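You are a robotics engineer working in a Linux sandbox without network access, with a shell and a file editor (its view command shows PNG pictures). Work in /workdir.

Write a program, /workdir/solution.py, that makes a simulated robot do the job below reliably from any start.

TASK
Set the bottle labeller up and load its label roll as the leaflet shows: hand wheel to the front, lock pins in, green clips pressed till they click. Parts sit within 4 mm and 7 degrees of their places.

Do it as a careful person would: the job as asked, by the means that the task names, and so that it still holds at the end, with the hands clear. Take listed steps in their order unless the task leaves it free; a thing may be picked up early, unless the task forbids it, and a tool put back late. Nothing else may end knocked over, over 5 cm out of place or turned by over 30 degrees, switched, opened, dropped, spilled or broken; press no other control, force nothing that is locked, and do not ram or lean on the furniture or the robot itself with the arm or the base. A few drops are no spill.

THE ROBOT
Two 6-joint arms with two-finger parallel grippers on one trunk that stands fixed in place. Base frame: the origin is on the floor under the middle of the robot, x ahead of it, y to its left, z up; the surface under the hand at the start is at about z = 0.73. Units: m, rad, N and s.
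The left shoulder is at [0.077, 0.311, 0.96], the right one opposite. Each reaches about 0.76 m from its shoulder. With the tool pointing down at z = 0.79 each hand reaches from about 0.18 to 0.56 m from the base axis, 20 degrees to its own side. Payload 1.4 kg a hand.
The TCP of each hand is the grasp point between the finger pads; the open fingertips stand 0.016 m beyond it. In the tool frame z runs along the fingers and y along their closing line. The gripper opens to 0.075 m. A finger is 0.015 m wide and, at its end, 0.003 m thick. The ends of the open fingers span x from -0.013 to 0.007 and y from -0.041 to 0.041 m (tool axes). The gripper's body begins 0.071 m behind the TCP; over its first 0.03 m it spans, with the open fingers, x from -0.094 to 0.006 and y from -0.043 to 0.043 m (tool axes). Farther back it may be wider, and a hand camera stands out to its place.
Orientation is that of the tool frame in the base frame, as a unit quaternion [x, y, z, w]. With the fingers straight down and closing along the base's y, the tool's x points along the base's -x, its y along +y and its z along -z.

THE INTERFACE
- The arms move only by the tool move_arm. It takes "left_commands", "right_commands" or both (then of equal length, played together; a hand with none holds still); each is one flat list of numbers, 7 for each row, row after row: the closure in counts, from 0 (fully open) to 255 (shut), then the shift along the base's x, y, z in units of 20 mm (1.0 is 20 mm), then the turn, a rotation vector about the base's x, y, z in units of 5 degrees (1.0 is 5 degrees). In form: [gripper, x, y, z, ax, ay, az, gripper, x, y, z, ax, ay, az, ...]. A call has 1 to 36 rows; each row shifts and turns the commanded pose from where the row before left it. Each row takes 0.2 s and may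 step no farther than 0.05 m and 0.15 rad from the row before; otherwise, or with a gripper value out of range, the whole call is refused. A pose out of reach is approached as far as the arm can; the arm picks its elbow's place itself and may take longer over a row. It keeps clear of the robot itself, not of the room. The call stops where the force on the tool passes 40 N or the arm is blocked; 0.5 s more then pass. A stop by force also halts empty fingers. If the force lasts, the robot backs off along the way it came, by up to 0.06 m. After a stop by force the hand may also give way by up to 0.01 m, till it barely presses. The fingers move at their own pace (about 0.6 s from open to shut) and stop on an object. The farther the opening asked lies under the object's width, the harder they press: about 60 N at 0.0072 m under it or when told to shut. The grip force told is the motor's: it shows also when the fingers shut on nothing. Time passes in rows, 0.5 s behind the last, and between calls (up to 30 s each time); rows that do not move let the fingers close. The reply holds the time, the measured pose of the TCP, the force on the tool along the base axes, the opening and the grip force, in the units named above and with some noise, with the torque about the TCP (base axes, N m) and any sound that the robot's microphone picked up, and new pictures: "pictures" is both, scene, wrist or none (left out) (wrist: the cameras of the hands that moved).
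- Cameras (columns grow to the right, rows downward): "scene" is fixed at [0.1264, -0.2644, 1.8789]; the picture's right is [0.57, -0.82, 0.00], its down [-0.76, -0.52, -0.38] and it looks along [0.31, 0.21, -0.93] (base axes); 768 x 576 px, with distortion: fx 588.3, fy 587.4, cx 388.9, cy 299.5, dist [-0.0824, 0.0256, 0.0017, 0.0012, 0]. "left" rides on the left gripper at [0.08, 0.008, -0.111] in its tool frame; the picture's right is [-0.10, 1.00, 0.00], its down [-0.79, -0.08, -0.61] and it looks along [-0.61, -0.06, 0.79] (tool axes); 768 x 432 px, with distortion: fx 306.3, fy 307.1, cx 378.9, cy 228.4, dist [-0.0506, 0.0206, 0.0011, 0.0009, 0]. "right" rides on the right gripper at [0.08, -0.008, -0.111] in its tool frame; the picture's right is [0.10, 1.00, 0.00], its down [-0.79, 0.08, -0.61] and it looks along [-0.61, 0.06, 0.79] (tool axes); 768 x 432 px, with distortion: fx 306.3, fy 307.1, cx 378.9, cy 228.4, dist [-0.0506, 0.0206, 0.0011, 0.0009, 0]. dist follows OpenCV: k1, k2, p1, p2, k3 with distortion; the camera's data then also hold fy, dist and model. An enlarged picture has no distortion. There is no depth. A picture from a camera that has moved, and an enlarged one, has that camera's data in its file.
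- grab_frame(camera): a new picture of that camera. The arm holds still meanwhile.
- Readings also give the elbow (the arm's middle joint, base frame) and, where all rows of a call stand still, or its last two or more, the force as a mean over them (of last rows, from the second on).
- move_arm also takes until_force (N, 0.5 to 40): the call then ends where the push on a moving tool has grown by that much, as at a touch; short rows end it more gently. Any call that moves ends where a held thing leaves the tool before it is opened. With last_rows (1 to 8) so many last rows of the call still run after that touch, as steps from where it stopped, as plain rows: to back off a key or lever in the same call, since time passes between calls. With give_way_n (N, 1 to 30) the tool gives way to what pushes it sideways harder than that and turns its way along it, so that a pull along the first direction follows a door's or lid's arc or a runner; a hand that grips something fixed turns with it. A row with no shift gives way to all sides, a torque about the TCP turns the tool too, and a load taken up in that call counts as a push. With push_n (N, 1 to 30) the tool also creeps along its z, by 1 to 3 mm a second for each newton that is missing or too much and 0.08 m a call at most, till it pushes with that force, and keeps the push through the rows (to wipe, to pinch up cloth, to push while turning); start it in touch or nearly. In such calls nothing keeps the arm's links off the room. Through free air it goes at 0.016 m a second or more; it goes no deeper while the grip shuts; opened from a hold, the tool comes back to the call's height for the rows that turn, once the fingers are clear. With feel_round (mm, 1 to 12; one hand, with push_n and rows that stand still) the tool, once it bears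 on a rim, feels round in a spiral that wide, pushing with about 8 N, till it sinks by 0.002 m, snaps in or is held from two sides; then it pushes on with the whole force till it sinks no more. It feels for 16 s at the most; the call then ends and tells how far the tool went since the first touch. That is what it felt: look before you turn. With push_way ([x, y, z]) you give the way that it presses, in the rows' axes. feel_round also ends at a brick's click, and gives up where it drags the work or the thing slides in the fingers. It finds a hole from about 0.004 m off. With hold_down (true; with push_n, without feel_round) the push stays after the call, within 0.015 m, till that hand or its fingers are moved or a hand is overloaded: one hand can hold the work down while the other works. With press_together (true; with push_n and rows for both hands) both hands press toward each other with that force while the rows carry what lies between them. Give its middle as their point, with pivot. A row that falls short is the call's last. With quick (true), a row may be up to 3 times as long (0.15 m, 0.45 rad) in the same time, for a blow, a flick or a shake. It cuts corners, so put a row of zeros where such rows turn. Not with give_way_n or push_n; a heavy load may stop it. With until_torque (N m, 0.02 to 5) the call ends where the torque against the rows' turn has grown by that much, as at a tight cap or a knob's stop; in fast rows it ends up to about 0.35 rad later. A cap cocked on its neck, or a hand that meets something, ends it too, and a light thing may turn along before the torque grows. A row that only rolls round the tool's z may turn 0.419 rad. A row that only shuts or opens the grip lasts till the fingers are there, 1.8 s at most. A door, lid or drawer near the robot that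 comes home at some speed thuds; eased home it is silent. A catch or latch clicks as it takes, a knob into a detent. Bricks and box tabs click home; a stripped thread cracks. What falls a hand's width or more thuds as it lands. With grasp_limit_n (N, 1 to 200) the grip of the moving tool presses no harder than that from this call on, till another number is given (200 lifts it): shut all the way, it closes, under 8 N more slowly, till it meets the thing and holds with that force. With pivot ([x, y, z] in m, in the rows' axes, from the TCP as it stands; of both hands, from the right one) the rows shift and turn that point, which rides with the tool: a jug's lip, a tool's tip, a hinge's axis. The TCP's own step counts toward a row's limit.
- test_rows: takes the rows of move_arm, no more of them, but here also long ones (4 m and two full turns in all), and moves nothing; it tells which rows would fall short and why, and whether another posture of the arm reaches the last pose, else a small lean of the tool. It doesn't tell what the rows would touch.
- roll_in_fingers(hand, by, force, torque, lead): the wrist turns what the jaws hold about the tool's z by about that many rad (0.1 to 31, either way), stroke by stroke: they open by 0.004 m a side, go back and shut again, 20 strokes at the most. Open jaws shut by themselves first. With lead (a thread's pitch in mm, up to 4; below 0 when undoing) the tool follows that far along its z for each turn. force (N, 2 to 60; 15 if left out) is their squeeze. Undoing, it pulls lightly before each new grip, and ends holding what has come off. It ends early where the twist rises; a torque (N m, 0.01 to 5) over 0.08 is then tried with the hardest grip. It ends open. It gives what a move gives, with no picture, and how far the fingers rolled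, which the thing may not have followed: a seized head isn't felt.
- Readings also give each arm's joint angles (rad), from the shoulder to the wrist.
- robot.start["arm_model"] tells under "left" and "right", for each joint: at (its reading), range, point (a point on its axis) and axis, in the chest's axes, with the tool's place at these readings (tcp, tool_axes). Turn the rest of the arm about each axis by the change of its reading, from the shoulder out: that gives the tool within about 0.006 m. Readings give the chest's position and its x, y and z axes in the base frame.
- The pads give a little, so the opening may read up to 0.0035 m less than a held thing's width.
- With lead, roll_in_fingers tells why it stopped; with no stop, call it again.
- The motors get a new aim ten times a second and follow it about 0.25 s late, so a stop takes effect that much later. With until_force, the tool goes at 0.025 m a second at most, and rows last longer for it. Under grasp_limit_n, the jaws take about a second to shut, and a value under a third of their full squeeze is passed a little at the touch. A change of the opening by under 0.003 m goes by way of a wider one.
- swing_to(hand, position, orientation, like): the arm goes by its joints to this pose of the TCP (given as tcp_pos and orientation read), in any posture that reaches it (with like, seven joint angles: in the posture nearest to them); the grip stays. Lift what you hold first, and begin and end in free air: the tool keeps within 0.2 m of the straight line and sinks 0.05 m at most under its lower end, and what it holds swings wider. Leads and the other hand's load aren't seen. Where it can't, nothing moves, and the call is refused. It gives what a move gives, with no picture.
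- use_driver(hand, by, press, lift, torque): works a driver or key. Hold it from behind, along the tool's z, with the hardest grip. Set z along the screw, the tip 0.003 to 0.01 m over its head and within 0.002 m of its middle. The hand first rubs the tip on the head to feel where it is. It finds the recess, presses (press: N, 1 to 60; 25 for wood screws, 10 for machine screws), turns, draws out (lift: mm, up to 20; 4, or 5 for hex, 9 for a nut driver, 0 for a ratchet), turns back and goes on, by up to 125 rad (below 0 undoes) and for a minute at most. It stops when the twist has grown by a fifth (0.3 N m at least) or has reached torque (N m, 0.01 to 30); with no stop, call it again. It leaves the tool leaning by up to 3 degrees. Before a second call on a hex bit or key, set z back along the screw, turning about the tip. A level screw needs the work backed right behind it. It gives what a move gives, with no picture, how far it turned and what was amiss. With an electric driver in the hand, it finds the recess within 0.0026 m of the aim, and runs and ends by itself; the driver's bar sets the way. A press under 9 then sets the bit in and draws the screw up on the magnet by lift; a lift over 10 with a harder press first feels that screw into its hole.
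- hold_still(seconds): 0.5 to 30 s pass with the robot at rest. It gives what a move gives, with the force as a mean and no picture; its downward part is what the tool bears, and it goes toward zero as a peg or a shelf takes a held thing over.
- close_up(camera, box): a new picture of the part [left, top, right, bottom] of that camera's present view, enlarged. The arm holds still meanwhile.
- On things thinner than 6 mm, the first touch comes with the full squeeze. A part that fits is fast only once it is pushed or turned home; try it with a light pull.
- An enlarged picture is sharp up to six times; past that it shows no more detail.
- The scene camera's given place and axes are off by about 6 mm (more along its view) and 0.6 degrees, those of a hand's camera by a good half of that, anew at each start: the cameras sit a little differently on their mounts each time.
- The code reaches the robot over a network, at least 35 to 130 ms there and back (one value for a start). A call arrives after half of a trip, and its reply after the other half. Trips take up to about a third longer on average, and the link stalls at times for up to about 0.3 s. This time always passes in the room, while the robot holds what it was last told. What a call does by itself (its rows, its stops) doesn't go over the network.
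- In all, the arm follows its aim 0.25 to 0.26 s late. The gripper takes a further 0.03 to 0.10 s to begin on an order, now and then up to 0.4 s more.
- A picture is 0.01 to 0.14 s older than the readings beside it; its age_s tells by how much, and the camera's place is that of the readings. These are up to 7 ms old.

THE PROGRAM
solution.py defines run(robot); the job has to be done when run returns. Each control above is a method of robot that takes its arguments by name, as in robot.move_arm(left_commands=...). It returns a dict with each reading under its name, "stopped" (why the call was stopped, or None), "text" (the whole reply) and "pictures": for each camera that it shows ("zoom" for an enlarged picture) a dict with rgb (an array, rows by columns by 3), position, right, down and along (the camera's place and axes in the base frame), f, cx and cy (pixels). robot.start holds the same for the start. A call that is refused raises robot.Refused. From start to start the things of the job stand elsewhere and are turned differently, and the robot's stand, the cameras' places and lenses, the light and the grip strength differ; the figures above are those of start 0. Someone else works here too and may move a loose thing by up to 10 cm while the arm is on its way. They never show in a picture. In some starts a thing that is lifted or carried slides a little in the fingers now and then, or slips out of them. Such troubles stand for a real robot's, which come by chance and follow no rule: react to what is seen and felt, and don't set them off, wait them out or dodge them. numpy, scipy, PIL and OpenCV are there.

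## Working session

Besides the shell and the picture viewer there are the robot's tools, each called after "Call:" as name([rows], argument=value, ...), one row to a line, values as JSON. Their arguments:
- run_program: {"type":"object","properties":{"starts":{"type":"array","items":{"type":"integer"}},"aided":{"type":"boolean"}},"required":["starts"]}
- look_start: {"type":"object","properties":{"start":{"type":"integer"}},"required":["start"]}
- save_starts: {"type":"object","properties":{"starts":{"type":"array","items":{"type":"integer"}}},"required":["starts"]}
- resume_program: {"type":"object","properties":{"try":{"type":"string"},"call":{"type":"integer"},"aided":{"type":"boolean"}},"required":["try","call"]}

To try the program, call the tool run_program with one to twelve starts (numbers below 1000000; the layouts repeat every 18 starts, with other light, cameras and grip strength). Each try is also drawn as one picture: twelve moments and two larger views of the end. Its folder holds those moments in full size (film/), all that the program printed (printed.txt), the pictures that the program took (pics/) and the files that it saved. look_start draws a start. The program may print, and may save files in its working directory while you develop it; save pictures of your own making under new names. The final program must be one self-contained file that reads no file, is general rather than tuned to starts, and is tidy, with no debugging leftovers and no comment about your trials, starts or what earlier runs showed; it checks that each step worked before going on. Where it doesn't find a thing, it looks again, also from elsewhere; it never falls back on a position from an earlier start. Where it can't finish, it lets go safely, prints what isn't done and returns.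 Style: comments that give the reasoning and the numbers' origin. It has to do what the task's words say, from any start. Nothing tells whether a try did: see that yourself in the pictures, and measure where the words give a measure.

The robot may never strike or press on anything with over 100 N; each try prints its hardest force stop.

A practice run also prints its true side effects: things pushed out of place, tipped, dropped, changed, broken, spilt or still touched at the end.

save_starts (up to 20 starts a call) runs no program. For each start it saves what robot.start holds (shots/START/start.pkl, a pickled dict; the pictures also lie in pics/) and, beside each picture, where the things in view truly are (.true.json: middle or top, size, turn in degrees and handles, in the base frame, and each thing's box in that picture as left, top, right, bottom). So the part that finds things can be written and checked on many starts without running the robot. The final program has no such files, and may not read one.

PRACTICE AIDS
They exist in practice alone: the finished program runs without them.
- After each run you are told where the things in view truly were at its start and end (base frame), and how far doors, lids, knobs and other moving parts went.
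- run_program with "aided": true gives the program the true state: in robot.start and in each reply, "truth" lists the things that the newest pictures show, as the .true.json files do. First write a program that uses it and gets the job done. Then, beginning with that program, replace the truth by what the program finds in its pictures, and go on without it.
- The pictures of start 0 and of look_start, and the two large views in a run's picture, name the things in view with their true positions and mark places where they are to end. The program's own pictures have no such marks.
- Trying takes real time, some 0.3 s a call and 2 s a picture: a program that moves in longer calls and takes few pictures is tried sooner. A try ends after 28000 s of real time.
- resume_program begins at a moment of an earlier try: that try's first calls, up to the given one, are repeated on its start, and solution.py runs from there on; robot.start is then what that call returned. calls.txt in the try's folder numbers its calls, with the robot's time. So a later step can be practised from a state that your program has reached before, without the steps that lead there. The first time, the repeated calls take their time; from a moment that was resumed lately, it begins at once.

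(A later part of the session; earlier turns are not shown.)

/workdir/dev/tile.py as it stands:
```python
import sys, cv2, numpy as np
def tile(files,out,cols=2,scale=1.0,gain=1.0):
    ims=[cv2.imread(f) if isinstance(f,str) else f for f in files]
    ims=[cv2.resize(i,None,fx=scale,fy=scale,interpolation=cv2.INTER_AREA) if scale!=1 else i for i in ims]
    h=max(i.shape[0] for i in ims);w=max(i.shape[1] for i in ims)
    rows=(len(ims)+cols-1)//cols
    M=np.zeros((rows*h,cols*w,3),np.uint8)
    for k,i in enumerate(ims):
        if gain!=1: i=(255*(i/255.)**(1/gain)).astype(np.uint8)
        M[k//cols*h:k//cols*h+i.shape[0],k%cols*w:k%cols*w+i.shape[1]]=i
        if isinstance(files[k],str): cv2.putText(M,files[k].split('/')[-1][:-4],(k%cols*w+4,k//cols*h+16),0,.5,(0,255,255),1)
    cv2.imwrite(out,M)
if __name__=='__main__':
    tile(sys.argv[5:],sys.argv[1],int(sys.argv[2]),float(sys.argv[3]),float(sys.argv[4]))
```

```bash
cd /workdir; cat src/55_bench.py src/60_hand.py src/70_plan.py
```

```text
# ---------------------------------------------------------------------------------------------
# The bench: what stands where, and what room that leaves a hand
# ---------------------------------------------------------------------------------------------

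TABLE = 0.73
DOWN = np.diag([-1.0, 1, -1])           # the tool pointing down, closing along y
PAD = np.array([-2, 0, 8]) * MM         # the point between the pads that is laid on a part


@lru_cache(maxsize=None)
def hand_points(gap):
    """Points on a hand that is open by so many mm, in the tool frame, and the room that each one needs."""
    edges = finger_shape(gap).edges[::4, :3]
    lower, upper = ([-94, -gap / 2 - 24, -101], [7, gap / 2 + 24, -53])
    blocks = [(lower, upper), ([-50, -45, -200], [50, 45, -101]), ([55, -24, -135], [100, 24, -98])]   # wrist, camera
    grids = [np.stack(np.meshgrid(*np.linspace(a, b, 5).T), -1).reshape(-1, 3) * MM for a, b in blocks]
    points = np.vstack([edges, *grids])
    return points, 1 * MM + 0.06 * np.linalg.norm((points - PAD)[:, ::2], axis=1)


class Bench:
    def __init__(self):
        self.base, self.boards, self.things = None, [], []

    def landmarks(self):
        return [self.base, *self.boards]

    def labeller(self):
        return [self.base, *(thing for thing in self.things if thing.fitted and thing.kind is PLATE)]

    def bodies(self):
        return [*self.landmarks(), *self.things]

    def room(self, points, without=(), more=()):
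        """How far each point is from the table and the things, as far as that is under 6 cm."""
        flat = points.reshape(-1, 3)
        room = np.minimum(flat[:, 2] - TABLE, 0.06)
        for body in [*self.bodies(), *more]:
            if body not in without:
                local = apply(inv(body.T), flat)
                near = np.flatnonzero((np.abs(local - body.shape.middle) < body.shape.half + 0.06).all(1))
                room[near] = np.minimum(room[near], body.shape.distance(local[near]))
        return room.reshape(points.shape[:-1])

    def spare(self, tools, gap, without=(), more=()):
        """For each pose of the fingers, the least room that the hand has beyond what it needs."""
        points, needed = hand_points(round(gap / MM))
        return (self.room(points @ tools[:, :3, :3].swapaxes(1, 2) + tools[:, None, :3, 3], without, more) - needed).min(1)

# ---------------------------------------------------------------------------------------------
# Hands: where the tool truly is, what its camera sees, and where it may go
# ---------------------------------------------------------------------------------------------

class Drift:
    """How the tool's true pose differs from the read one: a Gaussian process over the postures."""
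    REACH = np.array([0.6, 0.5, 0.5, 0.6, 0.6, 1.5])        # rad over which the error changes

    def __init__(self, chain):
        self.chain = chain
        self.postures, self.errors, self.noises = [], [], []

    def _kernel(self, a, b):
        def factors(postures):
            # A shift of the whole arm, a shift in the tool's frame, and turns about the joints' axes.
            T, J = self.chain.forward(postures)
            F = np.zeros((len(T), 6, 12))
            F[:, :3, :3], F[:, :3, 3:6] = 8 * MM * np.eye(3), 3 * MM * T[:, :3, :3]
            F[:, 3:, 6:] = J[:, 3:] * np.array([1, 1, 1, 2, 2.5, 5]) * DEG
            return F.reshape(-1, 12)
        apart = (((np.array(a)[:, None] - np.array(b)) / self.REACH) ** 2).sum(2)
        return (factors(a) @ factors(b).T + np.kron(np.exp(-0.5 * apart), spread(5, 1.2))
                + np.kron(np.exp(-20 * apart), spread(0.7, 0.2)))

    def add(self, q, error, noise):
        self.postures, self.errors, self.noises = (old[-39:] + [new] for old, new in zip(
            (self.postures, self.errors, self.noises), (q, error, noise)))
        # Load and play change the error between visits, so the newest look counts the most.
        stale = [noise + min(age, 6) * spread(0.4, 0.1) for age, noise in enumerate(self.noises[::-1])][::-1]
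        self.inverse = np.linalg.inv(self._kernel(self.postures, self.postures) + block_diag(*stale))

    def at(self, q):
        """The error and its covariance."""
        prior = self._kernel([q], [q])
        if not self.postures:
            return np.zeros(6), prior
        link = self._kernel([q], self.postures)
        gain = link @ self.inverse
        return gain @ np.ravel(self.errors), prior - gain @ link.T


class Thing(Body):
    def __init__(self, kind, T):
        super().__init__(kind.shape, T, 1.5 * MM)
        self.kind = kind
        self.fitted = False     # it is part of the labeller now


class Hand(Arm):
    """Its pose is reckoned from its camera; the fingers and what they hold are measured in the pictures."""

    def __init__(self, robot, side, bench):
        super().__init__(robot, side)
        self.bench = bench
        self.mount = inv(self.T) @ Picture(robot.start['pictures'][side]).given
        self.drift = Drift(self.chain)
        self.fingers = np.eye(4)                # in the tool's frame, as is the hold
        self.fingers_known = False
        self.held, self.hold = None, None

    def tool(self, q=None):
        q = self.q if q is None else q
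        return moved(self.chain.forward(q)[0], self.drift.at(q)[0])

    def posture(self, tool, seed=None):
        """The reading at which the tool truly has this pose, and its room within the joint limits."""
        q, room = self.chain.inverse(tool, seed)
        for _ in range(2):
            q, room = self.chain.inverse(moved(tool, -self.drift.at(q)[0]), q)
        return q, room

    def view(self, zoom=None):
        """A picture, and an enlarged one of the middle of these points."""
        wide = Picture(self.robot.grab_frame(camera=self.side)['pictures'][self.side])
        camera, pictures = self.tool() @ self.mount, [wide]
        if zoom is not None:
            pixels = wide.project(apply(inv(camera), zoom))
            half = wide.size / 2 * np.clip(np.max((np.ptp(pixels, axis=0) + 70) / wide.size), 0.33, 0.6)
            middle = np.clip((pixels.min(0) + pixels.max(0)) / 2, half, wide.size - half)
            box = np.r_[middle - half, middle + half].astype(int).tolist()
            pictures.append(Picture(self.robot.close_up(camera=self.side, box=box)['pictures']['zoom']))
        riders = [Body(finger_shape(self.gap / MM), inv(self.mount) @ self.fingers, 1 * MM)]
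        if self.held:
            riders.append(Body(self.held.shape, inv(self.mount) @ self.hold, 2 * MM))
        return View(pictures, camera, riders)

    def find_fingers(self, view):
        """The camera sits a few mm off its given place, which the open fingers in its picture reveal."""
        alone = View(view.pictures, self.mount)
        doubt = spread(1, 0.1) if self.fingers_known else spread(4, 0.35)
        motion, _, share, _ = alone.fit([Body(view.riders[0].shape, self.fingers)], doubt, pivot=self.mount[:3, 3])
        note('fingers', share, apply(motion @ self.fingers, (0, 0, 0)) / MM)
        if share > 0.5:
            self.fingers, self.fingers_known = motion @ self.fingers, True
            view.riders[0].T = inv(self.mount) @ self.fingers

    def bearings(self, view, landmarks):
        """Fit the landmarks to learn where the camera truly is."""
        others = [body for body in self.bench.bodies() if body not in landmarks and body is not self.held]
        tool = self.tool()
        doubt = 2 * self.drift.at(self.q)[1] + spread(1.5, 0.4)
        motion, covariance, share, count = view.fit(landmarks, doubt, others, tool[:3, 3])
        note('bearings', share, count, difference(inv(motion) @ tool, tool) / np.repeat([MM, DEG], 3))
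        if share < 0.58 or count < 60:
            return False
        self.drift.add(self.q, difference(inv(motion) @ tool, self.T), covariance + spread(0.05, 0.02))
        view.camera = self.tool() @ self.mount
        return True

    def find_held(self, view, doubt):
        """Fit what the fingers hold; the doubt is in its own axes."""
        alone = View(view.pictures, self.mount, view.riders[:1])
        B = np.kron(np.eye(2), self.hold[:3, :3])
        motion, _, share, count = alone.fit([Body(self.held.shape, self.hold)], B @ doubt @ B.T,
                                            pivot=apply(self.fingers, PAD))
        note('held', share, count, B.T @ difference(motion @ self.hold, self.hold) / np.repeat([MM, DEG], 3))
        if share < 0.45:
            return False
        self.hold = motion @ self.hold
        view.riders[1].T = inv(self.mount) @ self.hold
        return True

    def glide(self, tool, step=6 * MM):
        """In a straight line."""
        start = self.tool()
        way = difference(tool, start)
        count = int(max(np.linalg.norm(way[:3]) / step, np.linalg.norm(way[3:]) / (6 * step))) + 1
        end = self.chain.forward(self.posture(tool, self.q)[0])[0]
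        way = difference(end, self.T)
        self.follow(self.chain.inverse([moved(self.T, way * (k + 1) / count) for k in range(count)], self.q)[0])

    def travel(self, target):
        """By the joints to a posture, over whatever is in the way."""
        points, needed = hand_points(round(self.gap / MM))
        if self.held:
            load = apply(self.hold, self.held.shape.corners[::3])
            points, needed = np.vstack([points, load]), np.r_[needed, np.full(len(load), 3 * MM)]
        ends = np.array([self.q, target])
        tools = self.chain.forward(ends)[0]
        best = None
        for height in TABLE + np.array([0, 0.1, 0.13, 0.16, 0.19, 0.22]):
            stops = [ends[0], *(self._raised(q, height) for q in ends), ends[1]]
            path = np.vstack([self._stretch(a, b) for a, b in zip(stops, stops[1:])])
            poses = np.array([self.tool(q) for q in path])
            spare = (self.bench.room(points @ poses[:, :3, :3].swapaxes(1, 2) + poses[:, None, :3, 3], [self.held])
                     - needed).min(1)
            # Fast moves cut corners by up to 2 cm; near the ends there may be less room than that.
            away = np.min([np.linalg.norm(poses[:, :3, 3] - T[:3, 3], axis=1) for T in tools], axis=0)
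            lack = np.max(np.minimum(0.025, 0.5 * away) - spare)
            if best is None or lack < best[0]:
                best = lack, path
            if lack <= 0:
                break
        self.follow(best[1])

    def _raised(self, q, height):
        """The posture with the tool at least this high, drawn in as far as the elbow needs it."""
        T = self.chain.forward(q)[0]
        inward = unit((self.chain.point[0] - T[:3, 3]) * (1, 1, 0))
        rise = max(height - T[2, 3], 0)
        postures, room = self.chain.inverse([shifted(T, rise * (EZ + k * inward)) for k in np.linspace(0, 1, 6)], q)
        return postures[np.argmax((room > 0) & (postures[:, 2] >= min(q[2], Chain.EASY) - 0.05))]

    def _stretch(self, start, end):
        """Postures on the line between two, a row apart."""
        speed = self.chain.forward(np.linspace(start, end, 5))[1] @ (end - start)
        count = int(np.max(np.linalg.norm(speed.reshape(-1, 2, 3), axis=2) / (0.025, 0.1)) + 0.99)
        return np.linspace(start, end, count + 1)[1:] if count else np.array([end])

# ---------------------------------------------------------------------------------------------
# Choosing a grip that suits both where a part lies and where it goes
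# ---------------------------------------------------------------------------------------------

HOVER = 28 * MM         # above a grip, the fingertips are clear of what they are to take
LOOKOUT = 70 * MM       # from here a part and its surroundings are in view


class Seat:
    """Where a part goes, and how it gets there. A stage of the way is how far the part is short of its
    goal (mm), how far behind it (mm), and how far its front is tipped up (degrees)."""

    def __init__(self, name, kind, goal, way, clear, mouth, lean=28, stroke=None, sweep=0, slack=2):
        self.name, self.kind, self.goal, self.way = name, kind, goal, way
        self.clear = (clear, *mouth[1:])        # from here on, nothing can touch
        self.mouth = mouth                      # here the fit gets tight
        self.lean = lean                        # degrees that the hand had best lean forward
        self.stroke = stroke                    # at this depth it is drawn to so far behind its goal
        self.sweep = sweep                      # mm that it is slid back and forth if it doesn't go in
        self.slack = slack                      # mm that it may be short of its goal when let go

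    def at(self, short, behind=0, tip=0):
        return shifted(self.goal @ pose(behind * MM * EX, rot(tip * DEG * EY)), -short * MM * self.way)


def alikes(kind, T):
    """The poses in which a part looks the same as in this one."""
    turns = [np.eye(3)] if kind.axis is None else [rot(kind.axis * a * DEG) for a in range(0, 360, 12)]
    if kind.axis is not None and abs(T[2, :3] @ kind.axis) < 0.9:
        spoke = EZ if kind.axis is EX else EX
        up = unit(T[2, :3] - (T[2, :3] @ kind.axis) * kind.axis)
        turns = [rot(kind.axis * np.arctan2(np.cross(spoke, up) @ kind.axis, spoke @ up)) @ R for R in turns]
    if kind.reversible:
        turns += [R @ rot(EZ * np.pi) for R in turns]
    return np.array([T @ pose(rotation=R) for R in turns])


def retreat(tools):
    """The way up from a grip: it slants back with the hand, which spares reach."""
    return unit(EZ - tools[..., :3, 2])


def strain(hand, tools, gap, away, without, more=()):
    """The cost of being at these poses of the fingers and of backing away from them; infinite if it can't be."""
    cost = np.zeros(len(tools))
    for share in (0, 0.4, 1):
        open_ = np.flatnonzero(np.isfinite(cost))
        if len(open_):
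            poses = tools[open_]
            poses[:, :3, 3] += share * np.broadcast_to(away, (len(tools), 3))[open_]
            error = hand.drift.at(hand.chain.inverse(poses[0])[0])[0]
            q, room = hand.chain.inverse([moved(T @ inv(hand.fingers), -error) for T in poses])
            elbow = np.minimum(q[:, 2], hand.chain.inverse(poses, q)[0][:, 2] + 0.15)
            cost[open_] += np.where(room < 0.1, np.inf, 8 * np.maximum(0.3 - room, 0)
                                    + 15 * np.maximum(Chain.EASY - elbow, 0) ** 2)
            open_, poses = open_[room >= 0.1], poses[room >= 0.1]
        if len(open_):
            spare = hand.bench.spare(poses, gap, without, more) / MM
            cost[open_] += np.where(spare < -2.5, np.inf, 0.05 * np.maximum(3 - spare, 0) ** 2)
    return cost


def grips(kind):
    """Poses of the fingers in a part's frame, each with its lean from the part's z and a cost."""
    rows = []
    for rank, hold in enumerate(kind.holds):
        for lean in range(0, 71, 5):
            R = rot(-EY * lean * DEG) @ DOWN
            rows.append((pose(hold - R @ PAD, R), lean, 0.4 * rank))
    return [np.array(column) for column in zip(*rows)]


def plan(hand, thing, seat):
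    """The best grip: its cost, the thing's pose as the hand is to take it, and the fingers' pose in that."""
    kind = thing.kind
    holds, leans, cost = grips(kind)
    cost = cost + ((leans - seat.lean) / 15) ** 2
    cost += strain(hand, seat.at(3) @ holds, kind.width + 4 * MM, -(seat.clear[0] + 10) * MM * seat.way, [thing])
    poses = alikes(kind, thing.T)
    tools = poses[:, None] @ holds
    # Best is a level closing line; a hand that leans more than 55 degrees comes too low with its camera.
    cost = cost + (tools[..., 2, 1] / 0.3) ** 2
    pose_at, hold_at = np.nonzero(np.isfinite(cost) & (np.abs(tools[..., 2, 1]) < 0.65) & (tools[..., 2, 2] < -0.57))
    if not len(pose_at):
        return np.inf, None, None
    tools = tools[pose_at, hold_at]
    cost = cost[pose_at, hold_at] + strain(hand, tools, kind.width + 2 * kind.clearance, LOOKOUT * retreat(tools), [thing])
    best = cost.argmin()
    return cost[best], poses[pose_at[best]], holds[hold_at[best]]


def seats(base):
    """The leaflet's steps 2 to 9, in its order."""
    def seat(name, kind, place, way, *stages, **options):
        return Seat(name, kind, base @ pose(np.array(place) * MM), base[:3, :3] @ way, *stages, **options)

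    def in_notch(notch, above):
        return 0, SOCKET_Y + notch[0], PLATE_TOP - notch[2] + above

    def on_shaft(name, kind, y, x, **options):
        depth = x + kind.shape.half[0] / MM - SHAFT_END
        return seat(name, kind, (x, y, SHAFT_Z), EX, depth + 10, (depth - 2, 0, 0), **options)

    # The peel plate has 1 mm of play between the side plates, and a clip has 0.5 mm on one. So they go in
    # tipped and too far back, and are drawn forward until they drop. The side plates rock by 4 mm,
    # which a stroke has to outdo. The fingers meet the wall before the inner disc does: the roll pushes it on.
    left, right = SHAFTS
    sides = (('rear', SOCKET_X), ('front', -SOCKET_X))
    return [
        *(seat(side + ' side plate', PLATE, (x, SOCKET_Y, DECK + 27.5), -EZ, 22, (13.3, 0, 0), sweep=6)
          for side, x in sides),
        seat('black roller', BLACK_ROLLER, in_notch(BLACK_NOTCH, AXLE), -EZ, 36, (18.5, 0.3, -1.5), sweep=10),
        seat('orange roller', ORANGE_ROLLER, in_notch(ORANGE_NOTCH, AXLE), -EZ, 42, (18.5, 0.3, -1.5), sweep=10),
        seat('peel plate', PEEL, in_notch(PEEL_NOTCH, -PEEL_EAR), -EZ, 42, (27, 4, -5), 25, stroke=(6, -7), sweep=9),
        *(seat(side + ' clip', CLIP, (x, SOCKET_Y + KEY_NOTCH[0], PLATE_TOP + 0.5), -EZ, 16, (7, 3.5, 8), stroke=(6, -8))
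          for side, x in sides),
        on_shaft('inner disc', DISC, left, WALL - 4, lean=40, slack=12),
        on_shaft('label roll', ROLL, left, WALL - 28),
        on_shaft('spool', SPOOL, right, WALL - 28),
        on_shaft('outer disc', DISC, left, WALL - 52),
        *(seat(side + ' lock pin', PIN, (PIN_X, y, SHAFT_Z + SHAFT_RADIUS + 4.3), -EZ, 35, (24.5, 0, 0), 35, sweep=7)
          for side, y in (('left', left), ('right', right)))]
```

```bash
cd /workdir; cat src/80_work.py dev/aid.py dev/e2.py dev/show.sh dev/lib.py
```

```text
# ---------------------------------------------------------------------------------------------
# Taking a part and fitting it
# ---------------------------------------------------------------------------------------------

class Mishap(Exception):
    """A step didn't turn out as it should; the part has to be looked for anew."""


def tolerance(tool, point, shift_mm, turn_deg, axes):
    """The pose errors at the tool that keep a point, which rides with it, within these bounds."""
    carry = np.eye(6)
    carry[:3, 3:] = skew(point - tool[:3, 3])
    return carry @ spread(shift_mm, turn_deg, axes) @ carry.T


def box_of(shape, T):
    return apply(T, shape.middle + shape.half * np.array([(x, y, z) for x in (-1, 1) for y in (-1, 1) for z in (-1, 1)]))


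def sight(hand, thing, doubt, zoom=True):
    """Look at a lying part and correct its pose."""
    bench = hand.bench
    view = hand.view(box_of(thing.shape, thing.T) if zoom else None)
    hand.find_fingers(view)
    if not hand.bearings(view, bench.landmarks()):
        doubt = doubt + hand.drift.at(hand.q)[1]
    motion, _, share, count = view.fit([thing], doubt, [body for body in bench.bodies() if body is not thing])
    note('sight', thing.kind.name, share, count, difference(motion @ thing.T, thing.T) / np.repeat([MM, DEG], 3))
    snap(view, [thing.at(motion @ thing.T)], bench)
    if share < 0.45:
        raise Mishap('the %s is not where it was' % thing.kind.name)
    thing.T = motion @ thing.T


def upright(kind, T, like):
    """A round part's pose, turned about its axis to be as near to another as can be."""
    if kind.axis is None:
        return T
    return pose(T[:3, 3], turn_between(like[:3, :3] @ kind.axis, T[:3, :3] @ kind.axis) @ like[:3, :3])


def take(hand, thing, seat):
    kind = thing.kind
    cost, thing.T, grip = plan(hand, thing, seat)
    note('plan', cost, np.arctan2(grip[0, 2], -grip[2, 2]) / DEG)

    def over(height):
        tool = thing.T @ grip @ inv(hand.fingers)
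        return shifted(tool, height * retreat(tool))

    def close_in(height, bounds):
        hand.glide(over(height))
        done = hand.settle(hand.posture(over(height), hand.q)[0],
                           tolerance(over(height), apply(over(height), PAD), bounds, 1, thing.T[:3, :3]))
        note('close in', done, difference(hand.tool(), over(height)) / np.repeat([MM, DEG], 3))

    hand.closure = 255 * max(1 - (kind.width + 2 * kind.clearance) / hand.SPAN, 0)
    hand.travel(hand.posture(over(LOOKOUT))[0])
    chosen = thing.T
    sight(hand, thing, spread(6, 4), zoom=False)
    thing.T = upright(kind, thing.T, chosen)
    hand.glide(over(HOVER))
    sight(hand, thing, spread(2.5, 2))
    thing.T = upright(kind, thing.T, chosen)
    close_in(HOVER, (3, 1.2, 6))
    close_in(0, (1.8, 1.2, 1.2))
    hand.open_to(0, 4)
    note('gap', hand.gap / MM, hand.reply[hand.side + '_gripper_force'])
    if not -4 * MM < hand.gap - kind.width < 2 * MM:
        raise Mishap('the fingers missed the %s' % kind.name)
    hand.held, hand.hold, hand.grip = thing, hand.fingers @ inv(grip), grip
    hand.unladen = hand.sag.copy()
    hand.glide(shifted(hand.tool(), kind.lift * EZ))
    hand.glide(shifted(hand.tool(), 35 * MM * retreat(hand.tool())))
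    view = hand.view(box_of(thing.shape, hand.tool() @ hand.hold))
    if not hand.find_held(view, spread(2.5, 3)):
        raise Mishap('the %s is not in the fingers' % kind.name)
    snap(view, [thing.at(view.camera @ inv(hand.mount) @ hand.hold)], hand.bench)


class Fitting:
    """The moves that bring a held part into its seat."""

    def __init__(self, hand, seat):
        self.hand, self.seat, self.thing = hand, seat, hand.held
        self.axes = seat.goal[:3, :3]
        self.upright = abs(seat.way[2]) > 0.9

    def posture(self, stage, seed):
        """The posture that holds the part at this stage."""
        hand, T = self.hand, self.seat.at(*stage)
        T = upright(self.thing.kind, T, T @ hand.grip @ inv(hand.fingers) @ hand.hold)
        return hand.posture(T @ inv(hand.hold), seed)[0]

    def nose(self):
        """The middle of the part's leading end."""
        return apply(self.hand.tool() @ self.hand.hold, self.thing.shape.half * (self.axes.T @ self.seat.way))

    def offset(self):
        """From the goal to the part, in the labeller's axes."""
        T = self.hand.tool() @ self.hand.hold
        return np.kron(np.eye(2), self.axes.T) @ difference(T, upright(self.thing.kind, self.seat.goal, T))

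    def short(self):
        return -self.offset()[:3] @ self.axes.T @ self.seat.way / MM

    def report(self, what):
        note(what, self.offset() / np.repeat([MM, DEG], 3))

    def look(self, doubt):
        """At the labeller and at the held part."""
        hand, thing, bench = self.hand, self.thing, self.hand.bench
        view = hand.view(np.vstack([box_of(thing.shape, T) for T in (hand.tool() @ hand.hold, self.seat.at(*self.seat.mouth))]))
        if not hand.find_held(view, doubt):
            snap(view, [thing.at(view.camera @ inv(hand.mount) @ hand.hold)], hand.bench)
            raise Mishap('the %s is not in the fingers' % thing.kind.name)
        hand.bearings(view, bench.labeller())
        snap(view, [thing.at(view.camera @ inv(hand.mount) @ hand.hold)], hand.bench)
        check(hand, hand.tool() @ hand.hold, thing.kind)

    def line_up(self):
        """Come to rest just before the mouth. If the way is down, then on the arc along which the shoulder
        alone swings the part in."""
        hand, seat = self.hand, self.seat
        for turn in range(4):
            self.look(spread(2.5, 3) if turn == 0 else spread(0.7, 0.7))
            if self.upright:
                swing = np.eye(6)[1] / -hand.J[2, 1]
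                bounds = tolerance(hand.tool(), self.nose(), (0.7, 0.8, 0.8), (1, 1.5, 0.45), self.axes)
                bounds += np.outer(hand.J @ swing, hand.J @ swing) * (2 * MM) ** 2
                target = self.posture(seat.mouth, hand.q) - 5 * MM * swing
            else:
                bounds = tolerance(hand.tool(), self.nose(), (2.5, 1.2, 1.2), (3, 1.2, 1), self.axes)
                target = self.posture((seat.mouth[0] + 5, 0, 0), hand.q)
            miss = hand.J @ (target - hand.q)
            self.report('line up')
            if miss @ np.linalg.solve(bounds, miss) < 2:
                break
            hand.settle(target, bounds)

    def engage(self):
        """Only the shoulder moves, in small steps, so that the other joints stay as they were set."""
        hand = self.hand
        aim = hand.q + hand.sag
        aim[1] += hand.BAND[1]
        while self.short() > self.seat.mouth[0] - 2.5 and (aim - hand.q - hand.sag)[1] < hand.BAND[1] + 0.025:
            aim[1] += 0.007
            hand.play([aim])
        self.report('engaged')

    def shove(self, stage, force, rows=4):
        hand = self.hand
        end = self.posture(stage, hand.q)
        rows = max(int(np.linalg.norm(hand.J[:3] @ (end - hand.q)) / (3 * MM)), rows)
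        hand.shove(np.linspace(hand.q, end, rows), force * self.seat.way, self.nose())
        self.report('shoved %.0f %.0f %.0f' % stage)

    def advance(self, stage):
        """Go on in short shoves, so that the force stays low if the part is blocked. Did it get there?"""
        stuck, step = 0, 8
        while self.short() > stage[0] + 1 and stuck < 2:
            before = self.short()
            self.shove((max(before - step, stage[0]), *stage[1:]), 1.5 + 1.5 * stuck)
            stuck = stuck + 1 if before - self.short() < 2 else 0
            step = 8 if stuck or self.upright else 25
        return self.short() < stage[0] + self.seat.slack

    def slide(self, behind, tip):
        """Sideways under a light push, so that the part drops in where it can."""
        self.shove((max(self.short() - 2, 0), behind, tip), 0.5, rows=12)

    def push(self):
        seat = self.seat
        _, behind, tip = seat.mouth
        if seat.stroke:
            self.advance((seat.stroke[0], behind, tip))
            self.slide(seat.stroke[1], tip)
        for side in (-1, 1, 0):
            if self.advance((0, 0, 0)) or not seat.sweep * side:
                break
            self.slide(seat.sweep * side, 0)
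        self.hand.relax()

    def seated(self):
        self.look(spread(1.5, 3))
        self.report('seen')
        offset = self.offset()[:3] / MM
        return np.linalg.norm(np.cross(offset, self.axes.T @ self.seat.way)) < 4 and self.short() < self.seat.slack + 1.5

    def run(self):
        hand, seat, thing = self.hand, self.seat, self.thing
        hand.travel(self.posture((seat.clear[0] + 15, *seat.clear[1:]), None))
        self.look(spread(3.5, 3))
        for attempt in range(3):
            hand.glide(hand.tool(self.posture(seat.clear, hand.q)))
            self.line_up()
            if self.upright:
                self.engage()
            self.push()
            if self.seated():
                break
            if attempt < 2:
                hand.glide(shifted(hand.tool(), (self.short() - seat.clear[0]) * MM * seat.way))
        hand.sag = hand.unladen
        hand.closure = 255 * max(1 - (thing.kind.width + 6 * MM) / hand.SPAN, 0)
        hand.relax(3)
        thing.T, thing.fitted, hand.held = seat.goal, True, None
        hand.glide(shifted(hand.tool(), 40 * MM * retreat(hand.tool())))
        sight(hand, thing, spread(2.5, 3))
        note('FINAL', seat.name, difference(thing.T, upright(thing.kind, seat.goal, thing.T)) / np.repeat([MM, DEG], 3))
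        thing.T = seat.goal


def put(hand, seat):
    Fitting(hand, seat).run()

# ===== dev aids =====
import pickle,sys,os,time,json
np.set_printoptions(precision=1,suppress=True,linewidth=220)
def note(*a):
    print(*[f'{x:.2f}' if isinstance(x,(float,np.floating)) else x for x in a],flush=True)
KINDS={'side plate':PLATE,'white peel plate':PEEL,'black roller':BLACK_ROLLER,'orange drive roller':ORANGE_ROLLER,'yellow guide disc':DISC,'label roll':ROLL,'blue take-up spool':SPOOL,'red lock pin':PIN,'green axle clip':CLIP}
def true_bench(s):
    L=json.load(open('/workdir/dev/truth.json'))[str(s%18)]; b=Bench()
    for n,T in L:
        T=np.array(T)
        if n=='labeller base': b.base=Body(base_shape(),T)
        elif 'board' in n: b.boards.append(Body(roller_board_shape() if n=='roller board' else reel_board_shape(),T))
        else: b.things.append(Thing(KINDS[n],T))
    return b
SNAP=[0]
def snap(view,bodies,bench,tag=''):
    p=view.pictures[-1]; img=(255*(p.rgb[:,:,::-1]/255.)**(1/1.3)).astype(np.uint8)
    v=View(view.pictures,view.camera,view.riders[:1])
    for B,O,col,vv in ((bench.landmarks(),[t for t in bench.things if not any(t.shape is b.shape and np.linalg.norm(t.T[:3,3]-b.T[:3,3])<.015 for b in bodies)]+bodies,(255,128,0),v),(bodies,bench.landmarks(),(0,255,255),v),([view.riders[0].at(view.camera@view.riders[0].T)],bodies,(255,0,255),View(view.pictures,view.camera)))[:3 if view.riders else 2]:
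        try: m=vv._marks(p,B,np.eye(4),O,5,3000)
        except Exception: continue
        for u in m.pixel: cv2.circle(img,tuple(np.round(u*16).astype(int)),11,col,-1,cv2.LINE_AA,4)
    SNAP[0]+=1; cv2.imwrite(f's{SNAP[0]:03d}.jpg',img,[1,92]); print('  snap',SNAP[0])
    pickle.dump(([dict(rgb=q.rgb,focal=q.focal,centre=q.centre,dist=q.dist) for q in view.pictures],view.camera,[(b.T,) for b in bodies],[r.T for r in view.riders],[(t.kind.name,t.T,t.fitted) for t in bench.things],bench.base.T,view.riders[0].shape.half[1] if view.riders else None,[k.name for k in KINDS.values() if bodies and k.shape is bodies[0].shape]),open(f's{SNAP[0]:03d}.pkl','wb')) if KEEP else None
KEEP=True
class Counted:
    def __init__(s,r,n=0): s.r=r; s.n=n; s.start=r.start; s.Refused=r.Refused; s.t=0
    def __getattr__(s,k):
        f=getattr(s.r,k)
        def g(**a):
            s.n+=1; r=f(**a); s.t=r.get('t',s.t)
            if r.get('truth'): s.truth=r['truth']
            if r.get('stopped'): print('STOPPED',r['stopped'])
            extra=[l for l in r['text'].split('\n') if 'sound' in l or 'click' in l or 'thud' in l]
            if extra: print('SOUND',extra,[k for k in r if 'sound' in k])
            return r
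        return g
def check(hand,T,kind):
    L=[np.array(t['centre']) for t in getattr(hand.robot,'truth',[]) if KINDS.get(t['name']) is kind]
    c=apply(T,kind.shape.middle*(kind is not PIN))
    if L: print('   truth-est',(min(L,key=lambda p:np.linalg.norm(p-c))-c)*1e3,'elbow %.2f'%hand.q[2])
def start_no(): return int(os.getcwd().split('start')[-1].split('_')[0])
def checkpoint(name,robot,bench,hands):
    print('== checkpoint',name,'call',robot.n,'t',robot.t)
    st=dict(n=robot.n,base=bench.base.T,boards=[(b.T,len(b.shape.edges)) for b in bench.boards],things=[(t.kind.name,t.T,t.fitted) for t in bench.things],hands={})
    for s,h in hands.items():
        d={k:v for k,v in h.__dict__.items() if k not in('robot','bench','chain','drift','held','reply')}
        st['hands'][s]=(d,h.chain.__dict__,{k:v for k,v in h.drift.__dict__.items() if k!='chain'},bench.things.index(h.held) if h.held else None)
    pickle.dump(st,open(f'cp_{name}.pkl','wb'))
def restore(path,robot):
    st=pickle.load(open(path,'rb')); robot=Counted(robot,st['n']); b=Bench(); b.base=Body(base_shape(),st['base'])
    sh=[roller_board_shape(),reel_board_shape()]
    b.boards=[Body(min(sh,key=lambda s:abs(len(s.edges)-n)),T) for T,n in st['boards']]
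    for n,T,f in st['things']:
        t=Thing([k for k in KINDS.values() if k.name==n][0],T); t.fitted=f; b.things.append(t)
    hands={}
    for s,(d,c,dr,held) in st['hands'].items():
        h=Hand.__new__(Hand); h.__dict__.update(d); h.robot=robot; h.bench=b; h.chain=Chain.__new__(Chain); h.chain.__dict__.update(c)
        h.drift=Drift(h.chain); h.drift.__dict__.update(dr); h.held=None if held is None else b.things[held]; hands[s]=h
    return robot,b,hands
def run(robot):
    s=start_no(); robot=Counted(robot); b=true_bench(s)
    H={s:Hand(robot,s,b) for s in ('left','right')}
    S=seats(b.base.T)
    for k in (range(7) if s<18 else range(7,13)):
        h=H['right' if k<7 else 'left']
        th=min([x for x in b.things if x.kind is S[k].kind and not x.fitted],key=lambda x:x.T[0,3])
        take(h,th,S[k]); checkpoint('t%d'%k,robot,b,H)
        put(h,S[k]); checkpoint('p%d'%k,robot,b,H)
    print('\n'*1500)
_run=run
def run(robot):
    try: _run(robot)
    except Exception:
        import traceback; traceback.print_exc(file=sys.stdout); print('\n'*1500)
#!/bin/bash
# show.sh run [grep-out-pattern]
grep -v -E "^(held|bearings|  snap|fingers|   truth|close in|sight|$2\$)" /workdir/runs/$1/printed.txt | sed -e 's/  */ /g; s/\[ /[/g'
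import glob,os,pickle,json,sys
_G=globals()
for f in sorted(glob.glob('/workdir/src/[0-9]*.py')):
    exec(compile(open(f).read(),f,'exec'),_G)
np.set_printoptions(precision=2,suppress=True,linewidth=200)
from tile import tile
def draw(view,bodies,others=(),k=0,scale=1,img=None,col=(0,255,255),gain=1.3):
    p=view.pictures[k]
    if img is None:
        img=(255*(p.rgb[:,:,::-1]/255.)**(1/gain)).astype(np.uint8)
        img=cv2.resize(img,None,fx=scale,fy=scale,interpolation=cv2.INTER_CUBIC)
    m=view._marks(p,bodies,np.eye(4),others,3,3000)
    for u in m.pixel:
        cv2.circle(img,tuple(np.round(((u+.5)*scale-.5)*16).astype(int)),10,col,-1,cv2.LINE_AA,4)
    return img
def loadpic(path):
    d=json.load(open(path[:-4]+'.json')); d['rgb']=cv2.imread(path)[:,:,::-1]; return Picture(d)
```

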